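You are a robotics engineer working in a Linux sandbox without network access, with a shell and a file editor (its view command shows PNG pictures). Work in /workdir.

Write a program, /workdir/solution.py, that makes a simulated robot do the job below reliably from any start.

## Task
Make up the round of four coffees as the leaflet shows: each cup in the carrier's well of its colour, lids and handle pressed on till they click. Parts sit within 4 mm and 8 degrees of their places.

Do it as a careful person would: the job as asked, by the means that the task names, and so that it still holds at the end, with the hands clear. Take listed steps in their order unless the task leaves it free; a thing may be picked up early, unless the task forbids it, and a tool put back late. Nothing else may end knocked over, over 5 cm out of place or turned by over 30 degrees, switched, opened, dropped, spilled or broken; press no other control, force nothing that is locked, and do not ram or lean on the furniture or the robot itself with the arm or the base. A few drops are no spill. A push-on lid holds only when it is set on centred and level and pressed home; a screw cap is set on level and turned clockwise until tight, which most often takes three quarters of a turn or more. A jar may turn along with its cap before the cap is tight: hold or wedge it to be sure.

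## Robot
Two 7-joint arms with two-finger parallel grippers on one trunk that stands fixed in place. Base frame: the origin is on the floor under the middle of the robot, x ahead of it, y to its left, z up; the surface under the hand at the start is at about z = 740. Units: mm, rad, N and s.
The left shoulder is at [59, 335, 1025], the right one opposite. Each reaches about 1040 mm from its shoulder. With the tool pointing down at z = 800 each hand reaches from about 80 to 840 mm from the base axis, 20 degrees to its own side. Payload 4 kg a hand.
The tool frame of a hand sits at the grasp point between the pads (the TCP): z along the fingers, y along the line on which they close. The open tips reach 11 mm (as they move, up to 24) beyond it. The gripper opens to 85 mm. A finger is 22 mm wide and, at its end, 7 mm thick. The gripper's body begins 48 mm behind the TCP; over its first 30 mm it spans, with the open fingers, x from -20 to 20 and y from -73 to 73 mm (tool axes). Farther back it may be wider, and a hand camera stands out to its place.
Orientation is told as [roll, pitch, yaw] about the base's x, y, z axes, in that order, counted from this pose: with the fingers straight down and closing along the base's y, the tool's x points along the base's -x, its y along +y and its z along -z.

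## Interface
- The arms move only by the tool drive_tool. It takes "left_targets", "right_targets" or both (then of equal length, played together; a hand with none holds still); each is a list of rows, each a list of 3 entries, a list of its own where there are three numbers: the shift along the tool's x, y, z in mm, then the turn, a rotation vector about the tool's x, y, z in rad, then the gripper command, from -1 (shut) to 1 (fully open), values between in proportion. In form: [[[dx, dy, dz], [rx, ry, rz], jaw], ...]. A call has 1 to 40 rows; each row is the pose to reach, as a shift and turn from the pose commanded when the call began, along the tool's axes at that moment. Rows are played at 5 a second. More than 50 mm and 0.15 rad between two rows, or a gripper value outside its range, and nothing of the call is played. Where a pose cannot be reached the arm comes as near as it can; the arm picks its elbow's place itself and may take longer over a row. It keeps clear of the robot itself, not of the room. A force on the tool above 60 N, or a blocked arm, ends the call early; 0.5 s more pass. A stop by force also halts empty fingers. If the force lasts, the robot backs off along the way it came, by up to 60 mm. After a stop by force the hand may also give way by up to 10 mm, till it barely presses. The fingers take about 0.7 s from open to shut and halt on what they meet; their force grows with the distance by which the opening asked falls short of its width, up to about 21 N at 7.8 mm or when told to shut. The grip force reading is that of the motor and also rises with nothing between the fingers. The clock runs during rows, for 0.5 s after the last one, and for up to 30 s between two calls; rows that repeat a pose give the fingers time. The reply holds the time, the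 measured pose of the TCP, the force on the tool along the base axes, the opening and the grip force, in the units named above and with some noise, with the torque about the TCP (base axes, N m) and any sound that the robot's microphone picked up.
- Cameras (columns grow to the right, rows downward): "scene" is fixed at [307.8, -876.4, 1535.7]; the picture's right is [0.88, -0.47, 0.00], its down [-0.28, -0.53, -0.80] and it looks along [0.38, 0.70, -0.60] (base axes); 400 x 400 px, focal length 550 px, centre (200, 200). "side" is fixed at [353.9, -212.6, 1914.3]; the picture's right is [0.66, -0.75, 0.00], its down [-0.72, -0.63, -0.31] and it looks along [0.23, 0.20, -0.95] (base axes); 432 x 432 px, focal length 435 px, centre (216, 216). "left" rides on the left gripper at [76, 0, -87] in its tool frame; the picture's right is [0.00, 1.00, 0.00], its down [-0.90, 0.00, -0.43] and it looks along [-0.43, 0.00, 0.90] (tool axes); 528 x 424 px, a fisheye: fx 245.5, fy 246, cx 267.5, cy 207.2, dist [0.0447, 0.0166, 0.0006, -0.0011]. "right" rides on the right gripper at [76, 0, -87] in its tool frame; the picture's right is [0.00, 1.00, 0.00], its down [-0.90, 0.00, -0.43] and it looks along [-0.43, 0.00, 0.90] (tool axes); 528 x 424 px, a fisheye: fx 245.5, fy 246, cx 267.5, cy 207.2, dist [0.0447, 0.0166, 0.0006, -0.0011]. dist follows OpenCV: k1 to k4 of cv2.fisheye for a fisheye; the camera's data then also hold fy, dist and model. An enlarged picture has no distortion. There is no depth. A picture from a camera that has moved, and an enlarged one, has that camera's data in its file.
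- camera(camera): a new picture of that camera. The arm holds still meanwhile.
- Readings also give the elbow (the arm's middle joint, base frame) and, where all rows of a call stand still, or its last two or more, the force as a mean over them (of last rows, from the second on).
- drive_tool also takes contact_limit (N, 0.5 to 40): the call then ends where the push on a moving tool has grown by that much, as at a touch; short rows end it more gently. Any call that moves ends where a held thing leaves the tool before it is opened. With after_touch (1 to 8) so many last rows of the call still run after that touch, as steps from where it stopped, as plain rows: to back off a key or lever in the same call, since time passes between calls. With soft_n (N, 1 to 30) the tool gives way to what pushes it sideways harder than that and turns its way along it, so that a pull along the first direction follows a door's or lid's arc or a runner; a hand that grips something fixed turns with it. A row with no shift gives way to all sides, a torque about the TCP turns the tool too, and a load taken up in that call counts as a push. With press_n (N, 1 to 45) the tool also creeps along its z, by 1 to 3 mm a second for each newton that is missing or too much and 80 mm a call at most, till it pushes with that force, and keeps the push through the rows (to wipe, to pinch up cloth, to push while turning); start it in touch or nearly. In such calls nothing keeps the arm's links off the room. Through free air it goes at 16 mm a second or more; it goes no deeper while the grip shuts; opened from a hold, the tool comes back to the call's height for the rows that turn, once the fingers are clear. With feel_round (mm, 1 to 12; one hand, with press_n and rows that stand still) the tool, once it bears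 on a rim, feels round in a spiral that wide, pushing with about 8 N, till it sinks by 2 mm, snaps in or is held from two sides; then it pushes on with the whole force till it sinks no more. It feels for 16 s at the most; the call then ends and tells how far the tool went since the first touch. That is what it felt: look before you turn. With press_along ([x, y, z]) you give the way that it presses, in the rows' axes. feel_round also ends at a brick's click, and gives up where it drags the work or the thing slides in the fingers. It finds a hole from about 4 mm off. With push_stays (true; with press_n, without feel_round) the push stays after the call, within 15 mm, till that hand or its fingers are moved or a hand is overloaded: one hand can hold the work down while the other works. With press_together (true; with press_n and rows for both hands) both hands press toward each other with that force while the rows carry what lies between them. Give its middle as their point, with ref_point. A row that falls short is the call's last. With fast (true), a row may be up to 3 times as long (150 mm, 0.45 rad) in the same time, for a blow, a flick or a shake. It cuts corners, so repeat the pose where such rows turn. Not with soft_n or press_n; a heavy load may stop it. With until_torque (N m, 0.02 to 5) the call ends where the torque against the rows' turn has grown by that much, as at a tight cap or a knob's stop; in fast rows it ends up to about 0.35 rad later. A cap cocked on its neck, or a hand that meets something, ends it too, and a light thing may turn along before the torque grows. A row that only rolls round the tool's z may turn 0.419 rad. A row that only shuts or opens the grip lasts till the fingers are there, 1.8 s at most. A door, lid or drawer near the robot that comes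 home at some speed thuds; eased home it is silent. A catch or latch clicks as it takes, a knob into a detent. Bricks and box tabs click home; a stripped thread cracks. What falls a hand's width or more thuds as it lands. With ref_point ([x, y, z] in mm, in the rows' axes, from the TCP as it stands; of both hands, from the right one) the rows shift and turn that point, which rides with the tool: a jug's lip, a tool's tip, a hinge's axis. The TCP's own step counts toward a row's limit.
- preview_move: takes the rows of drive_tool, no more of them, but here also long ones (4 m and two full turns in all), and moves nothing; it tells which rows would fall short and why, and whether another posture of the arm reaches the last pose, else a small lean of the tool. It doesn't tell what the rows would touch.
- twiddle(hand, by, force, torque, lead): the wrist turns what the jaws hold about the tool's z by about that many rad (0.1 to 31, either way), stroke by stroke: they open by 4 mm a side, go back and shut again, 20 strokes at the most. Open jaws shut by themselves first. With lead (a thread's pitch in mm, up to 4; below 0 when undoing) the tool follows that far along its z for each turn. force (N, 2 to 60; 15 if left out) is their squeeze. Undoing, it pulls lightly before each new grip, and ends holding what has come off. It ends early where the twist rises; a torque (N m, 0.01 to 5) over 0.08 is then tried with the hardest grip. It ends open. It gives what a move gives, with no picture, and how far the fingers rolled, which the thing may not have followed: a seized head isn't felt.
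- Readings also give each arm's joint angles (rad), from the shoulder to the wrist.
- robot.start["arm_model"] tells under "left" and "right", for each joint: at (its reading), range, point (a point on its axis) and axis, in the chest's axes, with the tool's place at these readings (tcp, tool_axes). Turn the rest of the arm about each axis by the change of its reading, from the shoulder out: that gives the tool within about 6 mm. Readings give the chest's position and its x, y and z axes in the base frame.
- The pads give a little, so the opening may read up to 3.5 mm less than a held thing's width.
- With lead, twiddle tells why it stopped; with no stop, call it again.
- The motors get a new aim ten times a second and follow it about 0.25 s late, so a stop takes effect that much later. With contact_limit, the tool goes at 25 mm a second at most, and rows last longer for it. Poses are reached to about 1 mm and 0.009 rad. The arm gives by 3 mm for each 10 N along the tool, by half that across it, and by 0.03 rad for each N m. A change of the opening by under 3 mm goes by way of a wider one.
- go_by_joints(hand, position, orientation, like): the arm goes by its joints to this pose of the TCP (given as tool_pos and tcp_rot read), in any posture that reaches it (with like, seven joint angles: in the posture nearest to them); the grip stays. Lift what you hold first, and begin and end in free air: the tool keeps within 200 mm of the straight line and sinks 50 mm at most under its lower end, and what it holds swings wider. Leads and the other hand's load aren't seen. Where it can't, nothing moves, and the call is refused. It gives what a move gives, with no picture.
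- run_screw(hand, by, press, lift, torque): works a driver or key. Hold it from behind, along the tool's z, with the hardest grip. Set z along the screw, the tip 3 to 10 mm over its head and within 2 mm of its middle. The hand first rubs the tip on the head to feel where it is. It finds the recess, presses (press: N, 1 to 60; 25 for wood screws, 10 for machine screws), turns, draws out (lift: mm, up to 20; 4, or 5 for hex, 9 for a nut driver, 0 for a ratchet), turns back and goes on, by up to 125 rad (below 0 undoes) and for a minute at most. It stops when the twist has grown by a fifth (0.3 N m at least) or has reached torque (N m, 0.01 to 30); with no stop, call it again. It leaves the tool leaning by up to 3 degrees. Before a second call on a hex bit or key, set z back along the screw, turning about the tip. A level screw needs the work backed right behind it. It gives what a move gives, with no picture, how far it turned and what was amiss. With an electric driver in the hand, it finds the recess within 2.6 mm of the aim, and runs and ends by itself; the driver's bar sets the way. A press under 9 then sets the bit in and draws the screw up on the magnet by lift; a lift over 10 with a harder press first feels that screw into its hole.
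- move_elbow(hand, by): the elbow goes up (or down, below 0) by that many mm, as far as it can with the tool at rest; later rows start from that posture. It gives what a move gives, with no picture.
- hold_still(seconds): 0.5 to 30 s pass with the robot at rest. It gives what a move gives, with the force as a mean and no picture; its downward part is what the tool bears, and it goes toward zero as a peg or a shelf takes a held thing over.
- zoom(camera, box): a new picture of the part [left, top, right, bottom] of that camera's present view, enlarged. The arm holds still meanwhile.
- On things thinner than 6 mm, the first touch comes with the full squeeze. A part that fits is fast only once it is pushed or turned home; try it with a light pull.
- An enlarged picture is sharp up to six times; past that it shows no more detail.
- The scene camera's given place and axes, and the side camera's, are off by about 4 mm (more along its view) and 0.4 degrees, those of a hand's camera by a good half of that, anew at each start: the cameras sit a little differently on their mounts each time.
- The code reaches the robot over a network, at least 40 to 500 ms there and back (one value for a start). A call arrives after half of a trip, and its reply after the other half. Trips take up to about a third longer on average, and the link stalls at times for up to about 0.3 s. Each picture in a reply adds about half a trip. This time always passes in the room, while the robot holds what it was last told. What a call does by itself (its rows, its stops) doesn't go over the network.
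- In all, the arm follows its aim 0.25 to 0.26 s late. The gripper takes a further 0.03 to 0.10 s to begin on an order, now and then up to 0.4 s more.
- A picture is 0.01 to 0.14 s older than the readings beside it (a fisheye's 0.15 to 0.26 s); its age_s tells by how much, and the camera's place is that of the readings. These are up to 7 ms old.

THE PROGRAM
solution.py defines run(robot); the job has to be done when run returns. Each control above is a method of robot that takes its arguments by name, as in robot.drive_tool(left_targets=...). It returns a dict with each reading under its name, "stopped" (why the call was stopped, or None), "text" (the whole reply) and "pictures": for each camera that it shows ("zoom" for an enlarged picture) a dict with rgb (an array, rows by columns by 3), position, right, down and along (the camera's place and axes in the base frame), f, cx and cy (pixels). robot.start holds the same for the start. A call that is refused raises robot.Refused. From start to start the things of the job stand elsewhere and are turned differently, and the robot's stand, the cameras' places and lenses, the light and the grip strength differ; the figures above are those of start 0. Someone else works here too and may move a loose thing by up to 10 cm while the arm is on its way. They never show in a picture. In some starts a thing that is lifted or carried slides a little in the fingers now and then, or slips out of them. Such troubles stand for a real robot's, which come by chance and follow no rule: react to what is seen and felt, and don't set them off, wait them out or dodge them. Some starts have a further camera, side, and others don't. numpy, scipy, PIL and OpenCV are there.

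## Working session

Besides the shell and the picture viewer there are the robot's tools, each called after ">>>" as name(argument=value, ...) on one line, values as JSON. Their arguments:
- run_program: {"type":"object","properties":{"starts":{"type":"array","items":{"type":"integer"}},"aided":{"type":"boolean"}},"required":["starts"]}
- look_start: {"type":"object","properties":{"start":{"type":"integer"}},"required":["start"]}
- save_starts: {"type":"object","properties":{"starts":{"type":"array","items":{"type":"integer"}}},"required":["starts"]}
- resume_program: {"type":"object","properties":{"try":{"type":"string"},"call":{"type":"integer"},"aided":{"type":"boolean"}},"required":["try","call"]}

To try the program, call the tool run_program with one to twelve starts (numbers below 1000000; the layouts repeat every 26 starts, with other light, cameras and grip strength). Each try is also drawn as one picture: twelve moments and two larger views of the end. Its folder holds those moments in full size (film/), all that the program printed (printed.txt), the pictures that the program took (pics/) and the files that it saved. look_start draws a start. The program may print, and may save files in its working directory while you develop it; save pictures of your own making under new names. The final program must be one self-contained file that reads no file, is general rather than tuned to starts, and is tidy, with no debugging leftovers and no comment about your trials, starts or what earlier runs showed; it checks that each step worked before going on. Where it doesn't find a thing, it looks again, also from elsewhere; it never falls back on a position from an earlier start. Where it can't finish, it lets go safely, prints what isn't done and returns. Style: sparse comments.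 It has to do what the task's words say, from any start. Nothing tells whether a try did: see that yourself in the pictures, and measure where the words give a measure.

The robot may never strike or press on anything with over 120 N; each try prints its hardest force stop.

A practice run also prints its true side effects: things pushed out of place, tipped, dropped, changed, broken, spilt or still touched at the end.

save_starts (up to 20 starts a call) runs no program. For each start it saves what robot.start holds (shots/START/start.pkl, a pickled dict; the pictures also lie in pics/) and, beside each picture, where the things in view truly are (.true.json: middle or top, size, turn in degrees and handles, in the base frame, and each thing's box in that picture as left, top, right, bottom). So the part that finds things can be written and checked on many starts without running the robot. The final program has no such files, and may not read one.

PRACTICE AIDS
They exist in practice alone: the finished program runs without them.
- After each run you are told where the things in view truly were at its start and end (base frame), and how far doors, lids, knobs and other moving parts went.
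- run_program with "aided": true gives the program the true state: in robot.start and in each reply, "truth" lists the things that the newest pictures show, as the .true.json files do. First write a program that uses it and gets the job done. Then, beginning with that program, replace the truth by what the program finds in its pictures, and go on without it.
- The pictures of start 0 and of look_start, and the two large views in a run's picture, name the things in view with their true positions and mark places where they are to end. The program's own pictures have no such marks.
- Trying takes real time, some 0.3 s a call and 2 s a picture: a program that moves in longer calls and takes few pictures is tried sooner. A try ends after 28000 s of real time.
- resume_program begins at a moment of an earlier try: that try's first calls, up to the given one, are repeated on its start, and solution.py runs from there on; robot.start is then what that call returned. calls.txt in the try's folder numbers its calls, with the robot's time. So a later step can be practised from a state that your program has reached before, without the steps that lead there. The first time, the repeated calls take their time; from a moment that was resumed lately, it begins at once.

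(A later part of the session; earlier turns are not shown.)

```bash
cd /workdir && cat dev/10_core.py dev/40_job.py
```

```text
"""Makes up the coffee round: four cups into their wells, four lids, then the handle.

Lengths are in mm and angles in rad, in the base frame unless a name says otherwise.
"""
from collections import namedtuple
from contextlib import suppress
from itertools import islice

import cv2
import numpy as np
from scipy.optimize import least_squares
from scipy.spatial import ConvexHull
from scipy.spatial.transform import Rotation

UP = np.array([0.0, 0.0, 1.0])
FINGERS_DOWN = np.diag([-1.0, 1.0, -1.0])
SIDE = {'left': 1, 'right': -1}
FULL_OPENING = 85.0

Pose = namedtuple('Pose', 'p R')


class Setback(Exception):
    """A step did not work out; it may be tried again after a new look."""


def turn(vector):
    return Rotation.from_rotvec(vector).as_matrix()


def turn_of(matrix):
    return Rotation.from_matrix(matrix).as_rotvec()


def spin(yaw):
    return turn(np.multiply.outer(yaw, UP))


def wrap(angle, period=2 * np.pi):
    return (angle + period / 2) % period - period / 2


def unit(v):
    return v / np.maximum(np.linalg.norm(v, axis=-1, keepdims=True), 1e-9)


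def aim(yaw, tilt=0.0):
    """Tool axes. A positive tilt takes the camera under the hand, a negative one over it."""
    return spin(yaw) @ turn(np.multiply.outer(tilt, [0.0, -1.0, 0.0])) @ FINGERS_DOWN


def yaw_of(R):
    return np.arctan2(-R[..., 0, 1], R[..., 1, 1])


def shifted(pose, by):
    return Pose(pose.p + by, pose.R)


def compose(a, b):
    return Pose(a.p + (a.R @ b.p[..., None])[..., 0], a.R @ b.R)


def inverse(a):
    return Pose(-a.R.T @ a.p, a.R.T)


def place(pose, points):
    return points @ np.swapaxes(pose.R, -1, -2) + pose.p[..., None, :]


def sweep(a, b, yaw_change=None, least=2):
    """Closely spaced poses from a to b, turning about the vertical by yaw_change."""
    if yaw_change is None:
        yaw_change = wrap(yaw_of(b.R) - yaw_of(a.R))
    rest = turn_of(a.R.T @ spin(-yaw_change) @ b.R)
    count = least + int(max(np.linalg.norm(b.p - a.p) / 8, (abs(yaw_change) + np.linalg.norm(rest)) / 0.05))
    t = np.linspace(0, 1, count)
    return Pose(a.p + np.outer(t, b.p - a.p), spin(t * yaw_change) @ a.R @ turn(np.outer(t, rest)))


def pick(path, index):
    return Pose(path.p[index], path.R[index])


def paced(path, step, swing=0.125, ramp=2):
    """Poses along a path, one for each row, with a soft start and end."""
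    angles = np.linalg.norm(turn_of(np.swapaxes(path.R[:-1], 1, 2) @ path.R[1:]), axis=1)
    lengths = np.linalg.norm(np.diff(path.p, axis=0), axis=1)
    reached = np.concatenate([[0], np.cumsum(np.maximum(lengths / step, angles / swing) + 1e-9)])
    speeds = np.convolve(np.ones(int(np.ceil(reached[-1]))), np.ones(ramp))
    at = np.interp(np.cumsum(speeds) / speeds.sum() * reached[-1], reached, np.arange(len(reached)))
    i = np.minimum(at.astype(int), len(reached) - 2)
    t = (at - i)[:, None]
    return Pose(path.p[i] + t * (path.p[i + 1] - path.p[i]),
                path.R[i] @ turn(t * turn_of(np.swapaxes(path.R[i], 1, 2) @ path.R[i + 1])))


def tip_length(opening):
    """How far the fingertips reach beyond the TCP."""
    return np.sqrt(57.15 ** 2 - (opening / 2 - 5.5) ** 2) - 32.6


def box_corners(xs, ys, zs):
    return np.array([[x, y, z] for x in xs for y in ys for z in zs], float)


def hand_blocks(opening):
    """The fingers and the palm as convex blocks of eight corners, in tool axes."""
    half, tip = opening / 2, tip_length(opening)
    blocks = [box_corners((-20, 20), (-38, 38), (-80, -48))]
    for s in (-1, 1):
        blocks.append(box_corners((-11, 11), (s * half, s * (half + 7)), (tip - 38, tip)))
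        for low, high in (((13.5, half + 7, half + 11, tip - 24), (13.5, half - 2, half + 25, tip - 44)),
                          ((14.0, half + 10, half + 26, tip - 44), (14.0, 38, 72, -78)),
                          ((19.5, half - 3, half + 11, tip - 42), (19.5, 6, 20, -80))):
            blocks.append(np.array([[x * end[0], s * y, end[3]]
                                    for x in (-1, 1) for end in (low, high) for y in end[1:3]]))
    return blocks


class Link:
    """The connection to the robot; keeps the newest readings and counts clicks."""

    def __init__(self, robot):
        self.robot = robot
        self.readings = dict(robot.start)
        self.clicks = 0

    def call(self, control, **arguments):
        try:
            reply = getattr(self.robot, control)(**arguments)
        except self.robot.Refused as refusal:
            raise Setback(f'{control} was refused: {refusal}') from None
        self.readings.update(reply)
        sound = str(reply.get('heard', ''))
        self.clicks += 'snap' in sound or 'click' in sound
        return reply


class Arm:
    def __init__(self, link, name):
        self.link, self.name, self.side = link, name, SIDE[name]
        model = link.readings['arm_model'][name]
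        points = np.array(model['point'])
        self.shoulder = points[1] + link.readings['chest position']
        self.upper_arm = np.linalg.norm(points[3] - points[1])
        self.forearm = np.linalg.norm(points[5] - points[3])
        self.hand_length = np.linalg.norm(model['tcp'] - points[5])
        self.ordered = self.pose
        self.jaw = min(self.opening, FULL_OPENING)
        self.mount_error, self.calibrated = np.zeros(6), False
        self.resting_place = Pose(np.array([470.0, 540.0 * self.side, 1080.0]), aim(np.pi + 0.4 * self.side))
        self.load = self.hold = self.taken_from = None
        self.setbacks = 0

    def reading(self, what):
        return np.array(self.link.readings[f'{self.name}_{what}'], float)

    @property
    def pose(self):
        return Pose(self.reading('tool_pos'),
                    Rotation.from_euler('xyz', self.reading('tcp_rot')).as_matrix() @ FINGERS_DOWN)

    @property
    def opening(self):
        return float(self.reading('opening'))

    @property
    def lost_load(self):
        return self.load is not None and self.opening < self.load.WIDTH - 8

    def posture(self, poses):
        """With the elbow up: spare reach, joints 5, 6 and 7."""
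        x, y, z = np.moveaxis(poses.R, -1, 0)
        span = poses.p - self.hand_length * z - self.shoulder
        d = np.linalg.norm(span, axis=-1, keepdims=True)
        out = span / d
        lift = unit(UP - out * out[..., 2:])
        along = np.clip((self.forearm ** 2 + d ** 2 - self.upper_arm ** 2) / (2 * d * self.forearm), -1, 1)
        forearm = along * out - np.sqrt(1 - along ** 2) * lift
        hinge = np.cross(lift, out)
        spare = np.minimum(self.upper_arm + self.forearm - d[..., 0], d[..., 0] - 290)
        twist = np.arctan2((z * hinge).sum(-1), (z * np.cross(hinge, forearm)).sum(-1))
        bend = np.arccos(np.clip((forearm * z).sum(-1), -1, 1))
        roll = -self.side * np.arctan2((forearm * y).sum(-1), (forearm * x).sum(-1))
        return spare, twist, bend, roll

    def strain(self, poses):
        """A cost for awkward postures, infinite for those out of reach."""
        spare, twist, bend, roll = self.posture(poses)
        within = (spare > 10) & (bend > 0.3) & (bend < 1.92) & (abs(twist) < 1.9) & (abs(roll) < 2.75)
        cost = sum(np.maximum(excess, 0) ** 2 for excess in (
            (45 - spare) / 35, (0.7 - bend) / 0.35, (bend - 1.7) / 0.25, (abs(twist) - 1.2) / 0.7,
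            (abs(roll) - 1.7) / 0.7))
        return np.where(within, cost, np.inf)

    def rows(self, poses):
        start = self.ordered
        shifts, turns = (poses.p - start.p) @ start.R, turn_of(start.R.T @ poses.R)
        for i in range(1, len(turns)):
            other_way = turns[i] - 2 * np.pi * unit(turns[i])
            if np.linalg.norm(other_way - turns[i - 1]) < np.linalg.norm(turns[i] - turns[i - 1]):
                turns[i] = other_way
        jaw = float(np.clip(2 * self.jaw / FULL_OPENING - 1, -1, 1))
        return [[shift.tolist(), vector.tolist(), jaw] for shift, vector in zip(shifts, turns)]

    def can_follow(self, path):
        """Asks the robot itself whether the path is within its reach."""
        marks = np.unique(np.linspace(0, len(path.p) - 1, min(38, len(path.p))).round().astype(int))
        reply = self.link.call('preview_move', **{f'{self.name}_targets': self.rows(pick(path, marks))})
        return 'fall short' not in reply['text']

    def play(self, poses, **options):
        """Plays one row for each pose. Returns False if a touch ended the move early."""
        while len(poses.p):
            far = np.linalg.norm(turn_of(self.ordered.R.T @ poses.R), axis=1) > 2.9
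            count = min(40, np.argmax(far) if far.any() else len(far))
            part, poses = pick(poses, slice(count)), pick(poses, slice(count, None))
            reply = self.link.call('drive_tool', **{f'{self.name}_targets': self.rows(part)}, **options)
            if 'out of reach' in reply['text']:
                self.ordered = self.pose
                raise Setback(f'the {self.name} arm fell short')
            if reply['stopped']:
                self.ordered = self.pose
                return False
            self.ordered = pick(part, -1)
        return True

    def follow(self, path, step=45, ramp=2):
        if not self.play(paced(path, step, ramp=ramp)):
            raise Setback(f'the {self.name} hand was stopped on its way')
        if np.linalg.norm(self.pose.p - self.ordered.p) > 4:
            self.ordered = self.pose

    def move(self, pose, step=45):
        self.follow(sweep(self.ordered, pose), step)

    def rise(self, by, step=25):
        self.move(shifted(self.ordered, by * UP), step)

    def go_by_joints(self, pose, like):
        angles = Rotation.from_matrix(pose.R @ FINGERS_DOWN).as_euler('xyz')
        self.link.call('go_by_joints', hand=self.name, position=pose.p.tolist(), orientation=angles.tolist(), like=like)
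        self.ordered = self.pose

    def feel(self, by, limit, step=5):
        """Moves slowly till the push grows by limit. Returns True if it did."""
        path = sweep(self.ordered, shifted(self.ordered, by))
        return not self.play(paced(path, step, ramp=1), contact_limit=limit)

    def set_jaw(self, opening):
        self.jaw = opening
        self.play(pick(sweep(self.ordered, self.ordered), [0, 0, 0]))

    def settle(self, pose, point=np.zeros(3), tolerance=0.5):
        """Corrects the arm's sag and friction till a point on the tool is where pose has it."""
        self.move(pose, 20)
        for _ in range(4):
            now = self.pose
            miss = pose.p + pose.R @ point - now.p - now.R @ point
            lean = turn_of(pose.R @ now.R.T)
            if np.linalg.norm(miss * [1, 1, 0.5]) < tolerance and np.linalg.norm(lean) < 0.012:
                break
            R = turn(0.8 * lean) @ self.ordered.R
            self.play(Pose((self.ordered.p + 0.8 * miss + (self.ordered.R - R) @ point)[None], R[None]))


LOOKOUTS = np.array([(620, -280), (710, -10), (570, 220), (790, 280), (430, 10), (860, -330), (430, -350), (430, 360)])
NUDGES = np.array([(0, 0), (1.8, 0), (-1.8, 0), (0, 1.6), (0, -1.6), (3.5, 0), (-3.5, 0),
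                   (2, 2), (-2, 2), (-2, -2), (2, -2)])
ELBOW_UP = [-0.41, 0.4, 0.0, 1.5, 0.0, 1.25, 0.3]
TRIES = 9


class Handler:
    """Looks, travels, takes and brings."""

    def __init__(self, robot):
        self.link = Link(robot)
        self.arms = [Arm(self.link, name) for name in SIDE]
        self.scene = Scene()
        self.planner = Planner(self.scene)
        self.active = self.arms[0]

    def lift_clear(self, arm):
        above = self.planner.hover(arm.ordered, self.planner.cloud(arm))
        if above.p[2] > arm.ordered.p[2] + 1:
            arm.follow(sweep(arm.ordered, above), 8 if arm.load else 20, 3)

    def route(self, arm, goal):
        return next((path for path in islice(self.planner.routes(arm, goal), 5) if arm.can_follow(path)), None)

    def travel(self, arm, goal):
        self.lift_clear(arm)
        path = self.route(arm, goal)
        if path is None:
            self.unwind(arm)
            path = self.route(arm, goal)
        if path is None:
            self.planner.grudges.append((arm.load, goal))
            raise Setback(f'the {arm.name} hand finds no free way')
        arm.follow(path, *((30, 3) if arm.load else (45, 2)))

    def unwind(self, arm):
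        """Brings the arm back to its usual posture; a full cup has to stay where it is meanwhile."""
        if isinstance(arm.load, Cup):
            self.link.call('move_elbow', hand=arm.name, by=200)
        else:
            arm.move(shifted(arm.ordered, 110 * UP - 50 * outward(arm, arm.ordered.p)))
            arm.go_by_joints(arm.resting_place, ELBOW_UP)

    def engage(self, arm):
        if arm is not self.active:
            other = next(other for other in self.arms if other is not arm)
            self.travel(other, other.resting_place)
            self.active = arm

    def look(self, arm):
        self.link.call('hold_still', seconds=0.7)
        view = View(self.link.call('camera', camera=arm.name)['pictures'][arm.name], arm)
        self.scene.views = [*self.scene.views[-1:], view]
        if arm.lost_load:
            raise Setback(f'the {arm.load.name} slipped out')
        if arm.load:
            self.scene.measure_load(arm, view)
        return view

    def look_at(self, arm, spot, distance, **how):
        self.engage(arm)
        self.travel(arm, self.planner.vantage(arm, np.array([*spot[:2], self.scene.table]), distance, **how))
        return self.look(arm)

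    def sight(self, arm, thing, allowed):
        """Measures a thing anew; it must not have gone farther than allowed."""
        before, view = thing.pose, self.look(arm)
        if not self.scene.track(thing, view):
            raise Setback(f'the {thing.name} is not where it was')
        if np.linalg.norm((thing.pose.p - before.p)[:2]) > allowed:
            raise Setback(f'the {thing.name} has moved')
        return view

    def check_carrier(self, arm):
        if not self.scene.carrier_stayed(self.look(arm)):
            self.scene.carrier.sure = False
            raise Setback('the carrier has moved')

    def watch_neighbours(self, view, *known):
        for thing in self.scene.others(self.scene.leaflet, *self.scene.riders, *known):
            if self.scene.exposure(thing, view) > 0.6:
                self.scene.track(thing, view)

    def search(self, things, spots, together=1):
        """Looks from one place after another till the things are found, in so many views taken together."""
        views = []
        for spot in spots:
            missing, absent = [thing for thing in things if not thing.sure], set()
            if not missing:
                break
            arm = next((arm for arm in self.arms if arm.load), self.arms[int(spot[1] < 0)])
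            try:
                views.append(self.look_at(arm, spot, 390))
            except Setback:
                if arm.lost_load:
                    raise
                continue
            for thing in missing if len(views) >= together else ():
                if thing.name not in absent and not self.scene.find(thing, views[-together:]):
                    absent.add(thing.name)

    def require(self, thing):
        spots = LOOKOUTS
        if thing.pose:
            last = thing.pose.p[:2]
            spots = [last, *sorted(LOOKOUTS, key=lambda spot: np.linalg.norm(spot - last))]
        self.search([thing], spots)
        if not thing.sure:
            raise Setback(f'the {thing.name} was not found')

    def tune_camera(self, arm):
        scene = self.scene
        self.require(scene.carrier)
        views = []
        for distance, yaw, tilt in ((300, -1.5, -0.1), (230, 0, -0.5), (220, 1.5, 0)):
            views.append(self.look_at(arm, scene.carrier.pose.p, distance, yaw=yaw, tilt=tilt))
            if not scene.track(scene.carrier, views[-1]):
                raise Setback('the carrier is not where it was')
        result = calibrate(arm, scene.carrier, views, scene.others(scene.carrier), 4)
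        if abs(result.pose.p[2] - NOMINAL_TABLE) < 2.5:
            result = calibrate(arm, scene.carrier, views, scene.others(scene.carrier), 0.1)
        if result.support < 0.5:
            arm.mount_error = np.zeros(6)
            raise Setback('the views of the carrier do not agree')
        share = 1 / (1 + sum(other.calibrated for other in self.arms))
        scene.table += share * (result.pose.p[2] - scene.table)
        scene.put(scene.carrier, Pose(np.array([*result.pose.p[:2], scene.table]), result.pose.R))
        arm.calibrated = True

    def approach(self, arm, tool, opening):
        """Takes the open hand over a tool pose."""
        self.engage(arm)
        self.lift_clear(arm)
        arm.jaw = opening
        self.travel(arm, self.planner.hover(tool, self.planner.cloud(arm)))

    def lower(self, arm, thing, tool, gap):
        """Feels its way straight down to gap over the tool pose."""
        arm.move(self.planner.hover(tool, self.planner.cloud(arm)), 20)
        if arm.feel(tool.p + gap * UP - arm.ordered.p, 3):
            self.planner.grudges.append((thing, tool))
            raise Setback(f'the {arm.name} hand met something on its way down')

    def grip(self, arm, thing, tool):
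        arm.settle(tool)
        arm.set_jaw(0)
        if abs(arm.opening - thing.WIDTH) > 4:
            thing.sure = False
            self.planner.grudges.append((thing, tool))
            raise Setback(f'the fingers missed the {thing.name}')

    def take(self, thing, seat):
        """Picks a thing up with a grip that suits its seat, unless it is held already. Returns the arm."""
        if self.active.load is thing:
            return self.active
        self.require(thing)
        arm, grip = self.planner.choose_grip(self.arms, thing, seat, self.active)
        self.approach(arm, compose(thing.pose, grip), thing.OPENING)
        self.watch_neighbours(self.sight(arm, thing, 25), thing)
        tool = compose(thing.pose, grip)
        if not self.planner.has_room(arm, tool, thing, inverse(grip), thing.OPENING):
            raise Setback(f'there is no room to grip the {thing.name} this way')
        self.lower(arm, thing, tool, 3)
        self.sight(arm, thing, 6)
        self.grip(arm, thing, compose(thing.pose, grip))
        hold = compose(inverse(arm.pose), thing.pose)
        arm.load, arm.hold, arm.taken_from, arm.setbacks = thing, Pose(hold.p * [1, 0, 1], hold.R), thing.pose, 0
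        self.lift_clear(arm)
        self.look(arm)
        return arm

    def bring(self, arm, seat_of, index):
        """Carries the load to its seat and lets it in. seat_of gives the seat as it is known at the time."""
        thing, scene = arm.load, self.scene

        def tool():
            return compose(pick(seat_of().poses, index), inverse(arm.hold))

        def above():
            return self.planner.hover(tool(), self.planner.cloud(arm))

        if thing.SIDESTEP:
            self.travel(arm, shifted(above(), -thing.SIDESTEP * camera_side(tool().R)))
        else:
            self.travel(arm, self.planner.vantage(arm, scene.carrier.pose.p, 260))
        view = self.sight(arm, scene.carrier, 25)
        self.watch_neighbours(view, thing, scene.carrier)
        scene.measure_seated(view)
        if not self.planner.has_room(arm, tool(), thing, arm.hold, thing.RELEASE, scene.carrier):
            raise Setback(f'there is no room to place the {thing.name} this way')
        self.travel(arm, above())
        self.lower(arm, thing, tool(), thing.ENTRY + 9)
        self.check_carrier(arm)
        self.insert(arm, tool())

    def insert(self, arm, tool):
        """Lowers the load into its seat; where it lands on the seat's rim, tries a little to the side."""
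        thing = arm.load
        for nudge in NUDGES[:thing.NUDGES]:
            arm.settle(shifted(tool, spin(yaw_of(tool.R)) @ [*nudge, thing.ENTRY + 5]), arm.hold.p)
            touched = arm.feel((thing.DEPTH - thing.ENTRY - 5) * UP, thing.TOUCH, 2.5)
            if arm.lost_load:
                raise Setback(f'the {thing.name} slipped out')
            if arm.pose.p[2] - tool.p[2] < thing.SEATED:
                if not touched and thing.DEPTH < 0:
                    raise Setback(f'there was nothing under the {thing.name}')
                return
            arm.rise(4, 10)
        raise Setback(f'the {thing.name} did not go into its place')

    def press(self, arm, forces, clicks):
        """Pushes down, harder each time, till there has been a click more than so many."""
        for force in forces:
            if self.link.clicks > clicks or not arm.feel(-(0.5 * force + 8) * UP, force, 2.5):
                break
            arm.move(arm.pose, 10)
        return self.link.clicks > clicks

    def release(self, arm):
        thing = arm.load
        thing.pose = compose(arm.pose, arm.hold)
        arm.set_jaw(thing.RELEASE)
        arm.load = None
        if thing is self.scene.handle:
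            arm.move(shifted(arm.ordered, -50 * arm.ordered.R[:, 2]), 20)
        else:
            thing.pose = Pose(thing.pose.p, np.eye(3))

    def put_back(self, arm):
        thing = arm.load
        tool = compose(arm.taken_from, inverse(arm.hold))
        self.travel(arm, self.planner.hover(tool, self.planner.cloud(arm)))
        arm.feel(tool.p - 12 * UP - arm.ordered.p, 2.5)
        if arm.lost_load or arm.pose.p[2] - tool.p[2] > 12:
            raise Setback(f'the {thing.name} could not be put back')
        self.release(arm)
        thing.pose, thing.sure = arm.taken_from, False
        self.lift_clear(arm)

    def recover(self):
        """After a setback: notes what was lost, takes the hand up, and puts down what it could not place."""
        self.link.call('hold_still', seconds=0.5)
        arm = self.active
        if arm.lost_load:
            thing, arm.load = arm.load, None
            thing.pose = Pose(np.array([*arm.pose.p[:2], self.scene.table + thing.levels[0]]), thing.stances[0])
            thing.sure = False
        if not arm.load and arm.jaw == 0:
            arm.set_jaw(min(arm.opening + 20, FULL_OPENING))
        self.lift_clear(arm)
        arm.setbacks += 1
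        if arm.load and arm.setbacks % 3 == 0:
            self.put_back(arm)


class Job(Handler):
    def __init__(self, robot):
        super().__init__(robot)
        self.covered = []
        self.clicks_before = 0
        self.locked = False

    def survey(self):
        pictures = self.link.robot.start['pictures']
        self.scene.find_leaflet([View(picture) for name, picture in pictures.items() if name not in SIDE])
        self.search(self.scene.things, LOOKOUTS, 3)

    def serve(self, cup):
        scene = self.scene
        self.require(scene.carrier)
        if not self.in_well(cup):
            arm = self.take(cup, cup_seat(scene, cup))
            self.bring(arm, lambda: cup_seat(scene, cup), self.planner.choose_seat(arm, cup_seat(scene, cup)))
            self.check_carrier(arm)
            self.release(arm)
            self.lift_clear(arm)
            scene.track(cup, self.sight(arm, scene.carrier, 150))
        if not self.in_well(cup):
            raise Setback(f'the {cup.name} does not stand in the middle of its well')
        scene.riders.append(cup)

    def in_well(self, cup):
        if self.active.load is cup:
            return False
        self.require(cup)
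        return np.linalg.norm((cup.pose.p - self.scene.well(cup)) * [1, 1, 0.5]) < 3.3

    def next_lid(self):
        """The lid in the hand, or else the farthest of those that gave the least trouble."""
        troubles = [thing for thing, _ in self.planner.grudges]
        return self.active.load or min(
            (lid for lid in self.scene.lids if lid not in self.scene.riders),
            key=lambda lid: (not lid.sure, troubles.count(lid), -np.linalg.norm(lid.pose.p) if lid.sure else 0))

    def cover(self):
        scene, lid = self.scene, self.next_lid()
        open_cups = [cup for cup in scene.cups if cup not in self.covered]
        self.require(scene.carrier)
        arm = self.take(lid, lid_seat(open_cups))
        which, index = divmod(self.planner.choose_seat(arm, lid_seat(open_cups)), len(YAWS))
        cup, clicks = open_cups[which], self.link.clicks
        self.bring(arm, lambda: lid_seat([cup]), index)
        if not self.press(arm, (18, 26, 34), clicks):
            raise Setback(f'the lid of the {cup.name} did not click')
        scene.riders.append(lid)
        self.covered.append(cup)
        self.release(arm)
        lid.pose = pick(lid_seat([cup]).poses, 0)

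    def stand_handle(self):
        scene, handle = self.scene, self.scene.handle
        if handle in scene.riders:
            return
        self.require(scene.carrier)
        arm = self.take(handle, handle_seat(scene))
        index = self.planner.choose_seat(arm, handle_seat(scene))
        self.clicks_before = self.link.clicks
        self.bring(arm, lambda: handle_seat(scene), index)
        self.check_carrier(arm)
        scene.riders.append(handle)
        self.release(arm)
        handle.pose = Pose(handle_seat(scene).poses.p[0], spin(yaw_of(handle.pose.R)))

    def lock_handle(self):
        """Grips the bar from above, sets it straight and presses it home."""
        scene, handle = self.scene, self.scene.handle
        if self.link.clicks == self.clicks_before:
            self.require(scene.carrier)
            arm, grip = self.planner.choose_bar_grip(self.arms, self.active)
            self.approach(arm, compose(handle.pose, grip), handle.BAR_OPENING)
            self.sight(arm, scene.carrier, 25)
            self.lower(arm, handle, compose(handle.pose, grip), 2)
            self.check_carrier(arm)
            self.grip(arm, handle, compose(handle.pose, grip))
            turning = handle_turn(scene)
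            arm.follow(compose(turning, compose(inverse(handle.pose), arm.ordered)), 10, 3)
            handle.pose = pick(turning, -1)
            if not self.press(arm, (10, 18, 28), self.clicks_before):
                raise Setback('the handle did not click')
            arm.set_jaw(handle.BAR_OPENING)
        self.locked = True

    def attempt(self, step, *arguments):
        for tried in range(TRIES):
            try:
                if tried:
                    self.recover()
                return step(*arguments)
            except Setback as setback:
                if tried == TRIES - 1:
                    raise
                print(f'Trying again: {setback}.')

    def work(self):
        self.survey()
        for arm in sorted(self.arms, key=lambda arm: arm is not self.active):
            self.attempt(self.tune_camera, arm)
        for cup in self.scene.cups:
            self.attempt(self.serve, cup)
        while len(self.covered) < len(self.scene.cups):
            self.attempt(self.cover)
        self.attempt(self.stand_handle)
        self.attempt(self.lock_handle)

    def withdraw(self):
        arm = self.active
        if arm.load:
            self.put_back(arm)
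        self.travel(arm, arm.resting_place)

    def left_undone(self):
        cups = self.scene.cups
        return ([f'the {cup.name} is not in its well' for cup in cups if cup not in self.scene.riders]
                + [f'the {cup.name} has no lid pressed on' for cup in cups if cup not in self.covered]
                + ['the handle is not pressed home'] * (not self.locked))


def run(robot):
    job = Job(robot)
    try:
        job.work()
    except Setback as setback:
        print(f'Giving up: {setback}.')
        with suppress(Setback):
            job.recover()
    with suppress(Setback):
        job.attempt(job.withdraw)
    undone = job.left_undone()
    print(f'Not done: {"; ".join(undone)}.' if undone else 'The round is made up.')
```

```bash
cd /workdir && cat dev/20_view.py dev/22_things.py dev/24_fit.py
```

```text
COLOURS = ('red', 'green', 'blue', 'yellow')
# Hue, its spread and the saturation from which a colour counts.
TINTS = {'red': (0.0, 0.42, 0.2), 'green': (2.45, 0.6, 0.12), 'blue': (3.8, 0.5, 0.22), 'yellow': (0.85, 0.35, 0.22)}
NOMINAL_TABLE = 740.0
CAMERA_MOUNT = np.array([76.0, 0.0, -87.0])


def ramp(value, start, end):
    return np.clip((value - start) / (end - start), 0, 1)


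def grid(xs, ys, zs):
    return np.stack(np.meshgrid(xs, ys, zs), -1).reshape(-1, 3).astype(float)


class View:
    """One picture with its camera. Colours are taken relative to the table's."""

    def __init__(self, picture, arm=None, white=None):
        self.data, self.arm = picture, arm
        self.rgb = np.asarray(picture['rgb'], np.float32)
        axes = Rotation.from_matrix(np.array([picture[k] for k in ('right', 'down', 'along')]).T).as_matrix()
        self.given = Pose(np.array(picture['position'], float), axes)
        self.blocked = np.zeros(self.rgb.shape[:2], np.uint8)
        if picture.get('model') == 'fisheye':
            rows, columns = np.indices(self.blocked.shape)
            self.blocked[np.hypot(columns - picture['cx'], rows - picture['cy']) > 1.12 * picture['f']] = 1
        if arm:
            self.tool = arm.pose
            self.given = Pose(self.tool.p + self.tool.R @ CAMERA_MOUNT, axes)
            self.block_hand(arm.opening)
        self.white = self.table_colour() if white is None else white
        self.channels = self.split()

    @property
    def camera(self):
        if not self.arm:
            return self.given
        return compose(self.given, Pose(self.arm.mount_error[:3], turn(self.arm.mount_error[3:])))

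    def project(self, points):
        camera, data = self.camera, self.data
        local = (points - camera.p) @ camera.R
        if data.get('model') == 'fisheye':
            radius = np.hypot(local[..., 0], local[..., 1]) + 1e-9
            angle = np.minimum(np.arctan2(radius, local[..., 2]), 1.7)
            scale = angle * np.polyval([*data['dist'][::-1], 1], angle ** 2) / radius
        else:
            scale = 1 / np.maximum(local[..., 2], 1e-3)
        focal = [data['f'], data.get('fy', data['f'])]
        return local[..., :2] * scale[..., None] * focal + [data['cx'] - 0.5, data['cy'] - 0.5]

    def block_hand(self, opening):
        grow = max(1, round(self.data['f'] * 0.022))
        for block in hand_blocks(opening):
            outline = np.concatenate([block, (block[:, None] + block[None]).reshape(-1, 3) / 2])
            pixels = np.clip(self.project(place(self.tool, outline)), -5000, 5000)
            hull = cv2.convexHull(pixels.round().astype(np.int32))
            cv2.fillConvexPoly(self.blocked, hull, 1)
            cv2.polylines(self.blocked, [hull], True, 1, 2 * grow)

    def read(self, image, pixels, outside=0):
        flat = np.asarray(pixels, np.float32).reshape(-1, 2)
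        padded = np.concatenate([flat, np.zeros((-len(flat) % 512 or 512, 2), np.float32)]).reshape(-1, 512, 2)
        values = cv2.remap(image, padded, None, cv2.INTER_LINEAR, borderMode=cv2.BORDER_CONSTANT, borderValue=outside)
        return values.reshape(-1, *image.shape[2:])[:len(flat)].reshape(*pixels.shape[:-1], *image.shape[2:])

    def sees(self, pixels):
        return self.read(self.blocked, pixels, 1) == 0

    def table_colour(self):
        pixels = self.project(grid(np.arange(330, 850, 8), np.arange(-500, 500, 8), NOMINAL_TABLE))
        colours = self.read(self.rgb, pixels[self.sees(pixels)])
        if len(colours) < 50:
            colours = self.rgb.reshape(-1, 3)
        return np.median(colours[colours.sum(1) >= np.quantile(colours.sum(1), 0.4)], axis=0) + 1e-3

    def split(self):
        """Contrasts for finding edges, and shares from 0 to 1 for telling what is where."""
        r, g, b = np.moveaxis(self.rgb / self.white, -1, 0).astype(np.float32)
        grey = (r + g + b) / 3
        channels = {'grey': grey, 'bright': np.max([r, g, b], axis=0),
                    'red': r - g, 'green': 2 * (g - r), 'blue': b - r, 'yellow': (r + g) / 2 - b}
        u, v = r - (g + b) / 2, 0.866 * (g - b)
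        saturation, hue = np.hypot(u, v) / (grey + 0.2), np.arctan2(v, u)
        for colour, (middle, spread, least) in TINTS.items():
            channels['is ' + colour] = (ramp(saturation, 0.75 * least, 1.25 * least)
                                        * ramp(abs(wrap(hue - middle)), spread + 0.1, spread - 0.1))
        channels['coloured'] = np.max([channels['is ' + colour] for colour in COLOURS], axis=0)
        channels['plain'] = 1 - channels['coloured']
        channels['dark'] = ramp(grey, 0.78, 0.58) * channels['plain']
        channels['pale'] = ramp(grey, 0.55, 0.75) * channels['plain']
        channels['light'] = cv2.blur(grey, (9, 9))
        channels['burnt'] = np.float32(self.rgb[..., 1] > 244)
        channels['bare'] = cv2.erode(ramp(grey, 0.62, 0.8) * channels['plain'], np.ones((4, 4)))
        return channels


YAWS = np.linspace(0, 2 * np.pi, 32, endpoint=False)

Edge = namedtuple('Edge', 'points outward channel profile trust', defaults=[1.0])
Probe = namedtuple('Probe', 'points normals channel')


def circle(radius, z=0.0, count=32, at=(0, 0)):
    angles = np.linspace(0, 2 * np.pi, count, endpoint=False)
    return np.stack([at[0] + radius * np.cos(angles), at[1] + radius * np.sin(angles), np.full(count, z)], 1)


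def lathe(*profile, count=32, at=(0, 0)):
    return np.concatenate([circle(radius, z, count, at) for radius, z in profile])


def ring_probe(channel, profile, count, rise, at=(0, 0)):
    """Points round an axis whose surface faces outward, and upward by rise."""
    return Probe(lathe(*profile, count=count, at=at), unit(lathe(*[(1, rise)] * len(profile), count=count)), channel)


def facing_out(points, tangents, centre, eye):
    across = unit(np.cross(tangents, points - eye))
    return across * np.sign(((points - centre) * across).sum(1, keepdims=True))


def ring_edge(radius, z, eye, at=(0, 0)):
    points, centre = circle(radius, z, 48, at), np.array([*at, z])
    return points, facing_out(points, np.cross(UP, points - centre), centre, eye)


def off_axis(points, eye, z):
    """How far from the axis the eye's rays through the points pass the height z."""
    return np.linalg.norm((points + (eye - points) * (z - points[:, 2:]) / (eye[2] - points[:, 2:]))[:, :2], axis=1)


class Solid:
    """A convex piece of a thing."""

    def __init__(self, points):
        self.points, self.centre = points, points.mean(0)
        self.radius = np.linalg.norm(points - self.centre, axis=1).max()
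        self.planes = np.unique(ConvexHull(points).equations.round(4), axis=0)

    def distance(self, points):
        return (points @ self.planes[:, :3].T + self.planes[:, 3]).max(-1)

    def overlaps(self, points, eye, behind=False):
        """Which points it hides from the eye; with behind, also those that it lies behind."""
        start = self.planes[:, :3] @ eye + self.planes[:, 3] + 0.3
        rate = (points - eye) @ self.planes[:, :3].T + 1e-9
        enter = np.where(rate < 0, -start / rate, 0).max(-1)
        leave = np.where(rate > 0, -start / rate, 9 if behind else 1).min(-1)
        return enter < leave

    def outline(self, eye, spacing=2.5):
        axes = np.linalg.svd((self.centre - eye)[None])[2]
        local = (self.points - eye) @ axes.T
        corners = self.points[cv2.convexHull(np.float32(1000 * local[:, 1:] / local[:, :1]), returnPoints=False)[:, 0]]
        sides = np.roll(corners, -1, axis=0) - corners
        ends = np.cumsum(np.linalg.norm(np.cross(sides, axes[0]), axis=1))
        at = np.interp(np.arange(spacing / 2, ends[-1], spacing), [0, *ends], np.arange(len(ends) + 1))
        side = at.astype(int)
        points = corners[side] + (at - side)[:, None] * sides[side]
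        return points, facing_out(points, sides[side], self.centre, eye)


def grip_at(R, edge, corner, width):
    """The tool pose that has an edge of the shut fingertips, given by its x, at corner."""
    return Pose(corner - R @ [edge, 0, tip_length(width)], R)


class Thing:
    """Something on the table. Its shape is given in its own frame, with z along its axis.

    levels: the heights over the table at which its origin may rest; stances: how it may stand there.
    marks: what a picture shows round its origin in any stance; turned_marks: what depends on the stance.
    leeway: how far a fit may shift and turn it. grips: tool poses in its frame, each with a cost.
    PLAY: how far it usually swings between the pads, leans toward one of them and rolls about its axis.
    Heights over its seat: at ENTRY it meets the seat's rim, under SEATED it is in, and it is lowered to DEPTH,
    or till the push is TOUCH. NUDGES: at how many spots that is tried.
    """
    solids, marks, turned_marks, grips = [], [], [], []
    levels, stances, symmetries = [0], np.eye(3)[None], np.eye(3)[None]
    SIDESTEP, LEAST_SUPPORT = 55.0, 0.45

    def __init__(self, name, pose=None):
        self.name, self.pose, self.sure = name, pose, False

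    @property
    def points(self):
        return np.concatenate([solid.points for solid in self.solids])

    def silhouette(self, eye, solids, spacing=2.5):
        parts = []
        for solid in solids:
            points, outward = solid.outline(eye, spacing)
            free = np.ones(len(points), bool)
            for other in self.solids:
                if other is not solid:
                    free &= ~other.overlaps(points + np.multiply.outer([0, 2], outward), eye, behind=True).any(0)
            parts.append((points[free], outward[free]))
        return [np.concatenate(part) for part in zip(*parts)]

    def edges(self, eye):
        return [Edge(*self.silhouette(eye, self.solids), 'bright', 'rise')]

    def perches(self, scene):
        """Places off the table where its origin may be."""
        return np.zeros((0, 3))

    def merges_with(self, other):
        """Whether its outline is lost in front of the other thing."""
        return False

    def hides(self, points, eye, behind=False):
        points, eye = (points - self.pose.p) @ self.pose.R, (eye - self.pose.p) @ self.pose.R
        return np.any([solid.overlaps(points, eye, behind) for solid in self.solids], axis=0)

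    def distance(self, points, within=40):
        points = (points - self.pose.p) @ self.pose.R
        distances = np.full(points.shape[:-1], float(within))
        for solid in self.solids:
            near = ((points - solid.centre) ** 2).sum(-1) < (solid.radius + within) ** 2
            distances[near] = np.minimum(distances[near], solid.distance(points[near]))
        return distances


class Carrier(Thing):
    """Origin on the table, under the socket; the handle's bar belongs along x."""
    CORNERS = dict(zip(COLOURS, np.array([(-1, 1), (1, 1), (-1, -1), (1, -1)])))
    WELLS = {colour: 45.8 * corner for colour, corner in CORNERS.items()}
    FLOOR, WELL_TOP, SOCKET_FLOOR = 6.5, 31.0, 10.0
    plate = Solid(np.concatenate([lathe((34.8, 0), (34.8, 6), at=49.2 * corner) for corner in CORNERS.values()]))
    wells = {colour: Solid(lathe((27.8, 6), (27.3, 31), at=at)) for colour, at in WELLS.items()}
    solids = [plate, Solid(lathe((11.3, 6), (11.3, 26))), *wells.values()]
    marks = [[Probe(circle(15, 25, 5), UP, 'dark')], [Probe(circle(66, 25, 23), UP, 'coloured')]]
    turned_marks = [[ring_probe('is ' + colour, [(25.5, 26)], 7, 0.5, at) for colour, at in WELLS.items()],
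                    [ring_probe('dark', [(50, 6), (75, 6)], 4, 0.8)],
                    [Probe(np.concatenate(grid(93, (-35, 0, 35), 0) @ spin(np.arange(4) * np.pi / 2)), UP, 'pale')]]
    stances = spin(np.arange(0, 2 * np.pi, 0.13))
    leeway = (6, 6, 3, 0, 0, 0.1)

    def edges(self, eye):
        edges = [Edge(*self.silhouette(eye, [self.plate]), 'grey', 'rise')]
        for colour, well in self.wells.items():
            edges.append(Edge(*well.outline(eye), colour, 'fall'))
            edges.append(Edge(*ring_edge(22.4, self.WELL_TOP, eye, self.WELLS[colour]), 'bright', 'rise'))
        return edges


class Cup(Thing):
    """Origin in the middle of the rim."""
    HEIGHT, WIDTH, OPENING, RELEASE = 54.0, 51.0, 76.0, 66.0
    ENTRY, SEATED, DEPTH, TOUCH, NUDGES = 24.5, 13.0, -4.0, 2.5, 1
    PLAY = (0, 0.03, 0)
    solids = [Solid(lathe((18.2, -52), (26, -1)))]
    levels, symmetries = [54, 71], spin(YAWS)
    leeway = (6, 6, 8, 0, 0, 0)
    # High on the pads the rim is held securely; the fingertips then land on the well just before the cup does.
    grips = [(Pose(12 * aim(0, -tilt)[:, 2], aim(0, -tilt)), 1.5 * tilt) for tilt in (0, 0.15, 0.3, 0.45, 0.6, 0.75)]

    def __init__(self, colour, pose=None):
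        super().__init__(f'{colour} cup', pose)
        self.colour = colour
        self.marks = [[ring_probe('is ' + colour, [(21.5, -25)], 6, -0.3)],
                      [ring_probe('is ' + colour, [(23, -10), (18, -42)], 9, -0.3)],
                      [Probe(circle(14, 0, 6), UP, 'plain')], [Probe(circle(50, -25, 8), UP, 'plain')]]

    def edges(self, eye):
        points, outward = self.solids[0].outline(eye)
        wall = (points[:, 2] < -6) & (off_axis(points, eye, 0) > 28)
        coffee, ashore = ring_edge(21.5, -21.6, eye)
        through_mouth = off_axis(coffee, eye, 0) < 22.5
        near, onto_near = ring_edge(24.25, -1, eye)
        far, onto_far = ring_edge(24.5, 0, eye)
        over_coffee, over_wall = off_axis(near, eye, -21.6) < 20, off_axis(far, eye, -10) > 25.5
        return [Edge(*ring_edge(25.9, -0.5, eye), 'grey', 'ridge', 0.4),
                Edge(near[over_coffee], onto_near[over_coffee], 'grey', 'rise', 1.3),
                Edge(far[over_wall], onto_far[over_wall], 'grey', 'rise'),
                Edge(points[wall], outward[wall], self.colour, 'fall'),
                Edge(coffee[through_mouth], ashore[through_mouth], 'grey', 'rise', 0.4)]

    def perches(self, scene):
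        if not scene.carrier.pose:
            return super().perches(scene)
        return scene.well(self) + grid((-4, 0, 4), (-4, 0, 4), 0)


class Lid(Thing):
    """Origin in the middle of the skirt's lower edge."""
    WIDTH, OPENING, RELEASE, LEAST_SUPPORT = 57.0, 73.0, 70.0, 0.62
    ENTRY, SEATED, DEPTH, TOUCH, NUDGES = 6.0, 4.0, -6.0, 2.5, 5
    PLAY = (0, 0, 0)
    solids = [Solid(lathe((28.1, 0), (28.25, 8))), Solid(lathe((25.4, 8), (24.45, 15.6)))]
    marks = [[Probe(circle(10, 10, 3), UP, 'dark')], [Probe(circle(23, 8, 10), UP, 'dark')],
             [ring_probe('pale', [(38, 0)], 14, 0.8)]]
    symmetries = spin(YAWS)
    leeway = (6, 6, 5, 0, 0, 0)
    grips = [(grip_at(aim(0, -tilt), -11, np.array([11 - 6 * ramp(tilt, 0, 0.45), 0, 0.8]), 57), 3 * tilt)
             for tilt in (0, 0.15, 0.3, 0.45, 0.6, 0.75)]

    def edges(self, eye):
        points, outward = ring_edge(19.3, 15.6, eye)
        far = (unit(points * [1, 1, 0]) * unit(eye - points)).sum(1) < -0.2
        return [*super().edges(eye), Edge(points[far], outward[far], 'grey', 'rise')]

    def perches(self, scene):
        rims = [cup.pose.p for cup in scene.riders if isinstance(cup, Cup)]
        return np.reshape(rims, (-1, 3)) - self.ENTRY * UP

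    def merges_with(self, other):
        return isinstance(other, (Lid, Handle))


class Handle(Thing):
    """Origin at the pin's tip; the bar lies along x. Lying on the table, y points up."""
    WIDTH, OPENING, RELEASE, BAR_OPENING, LEAST_SUPPORT, SIDESTEP = 16.0, 36.0, 30.0, 44.0, 0.62, 0
    ENTRY, SEATED, DEPTH, TOUCH, NUDGES = 16.0, 10.0, 2.0, 4.0, 11
    PLAY = (0.04, 0, 0.08)
    LYING, FACE = turn([np.pi / 2, 0, 0]), np.array([0.0, 1.0, 0.0])
    solids = [Solid(lathe((5, 0), (6, 1.5), (6, 16))), Solid(lathe((8, 16), (8, 105))),
              Solid(np.concatenate([box_corners((-38 + a, 38 - a), (-8 + b, 8 - b), (105 + c, 121 - c))
                                    for a, b, c in ((0, 3, 3), (3, 0, 3), (3, 3, 0), (1.2, 1.2, 1.2))]))]
    marks = [[Probe(grid(0, 0, 0), FACE, 'dark')], [Probe(circle(17, -4, 8) @ LYING, FACE, 'pale')]]
    turned_marks = [[Probe(grid(0, 0, (20, 50, 80, 110)), FACE, 'dark')],
                    [Probe(grid((-32, -16, 16, 32), 0, 111), FACE, 'dark')],
                    [Probe(np.concatenate([grid((-19, 19), -4, (5, 35, 65, 88)), grid(0, -4, 130)]), FACE, 'pale')]]
    levels = [8]
    stances = spin(np.arange(0, 2 * np.pi, 0.07)) @ LYING
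    leeway = (6, 6, 1.5, 0, 0, 0.08)
    grips = [(grip_at(turn([-np.pi / 2, 0, 0]) @ aim(np.pi / 2, tilt), 11, np.array([0, -6.8, 77]), 16), cost)
             for tilt, cost in ((0.45, 0), (0.56, 0), (0.66, 0.3))]
    bar_grips = [(Pose(113 * UP - 15 * aim(yaw, tilt)[:, 2], aim(yaw, tilt)), 3 * abs(tilt))
                 for yaw in (0, np.pi) for tilt in (-0.4, -0.2, 0, 0.2, 0.4)]

    def edges(self, eye):
        return [Edge(*self.silhouette(eye, self.solids[:1], 1.0), 'bright', 'rise'),
                Edge(*self.silhouette(eye, self.solids[1:]), 'bright', 'rise')]

    def merges_with(self, other):
        return isinstance(other, Lid)


class Leaflet(Thing):
    """Origin in the middle of its lower edge; it leans back along x. Known by its two lowest drawings."""
    SHEET = turn([0, 0.57, 0]).T
    FACE = np.array([-1.0, 0.0, 0.0]) @ SHEET
    solids = [Solid(np.concatenate([grid((-6, 195), (-212, 212), (0, 8)), grid((148, 195), (-212, 212), 268)]))]
    marks = [[Probe(grid(0, (-115, -90), (33, 57)) @ SHEET, FACE, 'dark')],
             [Probe(grid(0, (-30, 30), (25, 60)) @ SHEET, FACE, 'pale')]]
    turned_marks = [[Probe(grid(0, (-125, -79), (22, 68)) @ SHEET, FACE, 'dark')],
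                    [Probe(grid(0, (-150, -54, 0, 45, 165), (20, 45, 70)) @ SHEET, FACE, 'pale'),
                     Probe(grid(0, (-120, -85), (3, 100)) @ SHEET, FACE, 'pale')],
                    [Probe(np.array([[0, 103, 68], [0, 128, 48], [0, 78, 50], [0, 100, 40]]) @ SHEET, FACE, 'dark')]]
    stances = spin(np.arange(-0.4, 0.41, 0.04))


Match = namedtuple('Match', 'view points trust pixels normals scales weights')
Fit = namedtuple('Fit', 'pose support count')


def trace(view, points, outward, edge, reach):
    """Looks across an expected edge, by up to reach, for the real one."""
    at = view.project(points)
    normals = view.project(points + outward) - at
    scales = np.linalg.norm(normals, axis=1) + 1e-6
    normals /= scales[:, None]
    gap = int(np.clip(round(np.median(scales) * (3.2 if edge.profile == 'ridge' else 1.2)), 3, 12))
    spans = np.maximum(reach * scales, 1.8)
    count = int(2 * min(spans.max(), 60)) + 1
    steps = 0.5 * np.arange(-count - gap, count + gap + 1)
    line = view.read(view.channels[edge.channel], at[:, None] + normals[:, None] * steps[:, None])
    line = cv2.GaussianBlur(line, (0, 0), 1.0 + 0.12 * gap, sigmaY=0.01)
    inside, middle, outside = line[:, :-2 * gap], line[:, gap:-gap], line[:, 2 * gap:]
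    if edge.profile == 'ridge':
        response = 2.5 * (middle - np.maximum(inside, outside)) + 0.25 * abs(inside - outside)
    else:
        response = (outside - inside) * (1 if edge.profile == 'rise' else -1)
    steps = steps[gap:-gap]
    peaks = (response[:, 1:-1] >= response[:, :-2]) & (response[:, 1:-1] > response[:, 2:])
    liking = np.where(peaks, response[:, 1:-1], 0) * np.maximum(1 - 0.8 * (steps[1:-1] / spans[:, None]) ** 2, 0)
    best, rows = liking.argmax(1) + 1, np.arange(len(at))
    before, peak, after = (response[rows, best + k] for k in (-1, 0, 1))
    offsets = steps[best] + np.clip(0.25 * (after - before) / (2 * peak - before - after + 1e-9), -0.5, 0.5)
    weights = np.clip(liking.max(1) / (0.1 * np.clip(view.read(view.channels['light'], at), 0.35, 1)) - 0.3, 0, 1)
    seen = view.sees(at - 2 * normals) & view.sees(at + 2 * normals)
    burnt = view.read(view.channels['burnt'], at[:, None] + normals[:, None] * np.c_[[-gap / 2, 0, gap / 2]])
    seen &= (weights > 0.5) | (burnt.mean(1) < 0.6)
    return at + offsets[:, None] * normals, normals, scales, weights, seen


def match(thing, pose, view, reach, others=()):
    eye = view.camera.p
    found = []
    for edge in thing.edges((eye - pose.p) @ pose.R):
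        points, outward = place(pose, edge.points), edge.outward @ pose.R.T
        if len(points):
            *traced, seen = trace(view, points, outward, edge, reach)
            for other in others:
                seen &= ~other.hides(points + outward, eye, behind=thing.merges_with(other))
            found.append([column[seen] for column in (edge.points, np.full(len(seen), edge.trust), *traced)])
    return Match(view, *(np.concatenate(column) for column in zip(*found)))


def misses(found, pose):
    """Distances between the expected and the real edges, in units of what is usual."""
    pixels = ((found.view.project(place(pose, found.points)) - found.pixels) * found.normals).sum(1)
    return pixels / np.hypot(0.3, 0.2 * found.scales)


def softened(found, pose, width):
    error = misses(found, pose) / width
    return found.trust * found.weights * np.sign(error) * np.sqrt(np.log1p(error ** 2))


def support(found, pose):
    """The share of the expected edges that the picture bears out."""
    return (found.trust * found.weights * (abs(misses(found, pose)) < 2.5)).sum() / (found.trust.sum() + 1e-9)


def moved(pose, change):
    return Pose(pose.p + change[:3], turn(change[3:]) @ pose.R)


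def fit(thing, guess, views, leeway, reach=6, others=()):
    """Lays a thing's edges onto those in the views. leeway: how far it may shift (3) and turn (3)."""
    freedoms = np.diag(leeway) if np.ndim(leeway) == 1 else leeway
    freedoms = freedoms[np.any(freedoms, axis=1)]
    amounts = np.zeros(len(freedoms))
    for span in (reach, reach, reach / 2, 2, 1.5):
        matches = [match(thing, moved(guess, amounts @ freedoms), view, span, others) for view in views]

        def residuals(amounts):
            pose = moved(guess, amounts @ freedoms)
            return np.concatenate([amounts, *(softened(found, pose, span / 1.5) for found in matches)])

        amounts = least_squares(residuals, amounts, method='lm', max_nfev=60, xtol=1e-3, ftol=1e-3).x
    pose = moved(guess, amounts @ freedoms)
    return Fit(pose, min(support(found, pose) for found in matches), sum(len(found.points) for found in matches))


def calibrate(arm, carrier, views, others, height_doubt):
    """Finds how the hand's camera really sits, from views of the carrier from several sides."""
    spread = np.array([2.5, 2.5, 4, 0.005, 0.005, 0.005, 20, 20, height_doubt, 0.2])
    guess = Pose(np.array([*carrier.pose.p[:2], NOMINAL_TABLE]), carrier.pose.R)

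    def apply(amounts):
        values = amounts * spread
        arm.mount_error = values[:6]
        return moved(guess, np.array([*values[6:9], 0, 0, values[9]]))

    amounts = np.zeros(len(spread))
    for span in (7, 5, 3, 2, 1.5):
        pose = apply(amounts)
        matches = [match(carrier, pose, view, span, others) for view in views]

        def residuals(amounts):
            pose = apply(amounts)
            return np.concatenate([3 * amounts, *(softened(found, pose, span / 1.5) for found in matches)])

        amounts = least_squares(residuals, amounts, method='lm', max_nfev=150, xtol=1e-3, ftol=1e-4).x
    pose = apply(amounts)
    return Fit(pose, min(support(found, pose) for found in matches), sum(len(found.points) for found in matches))
```

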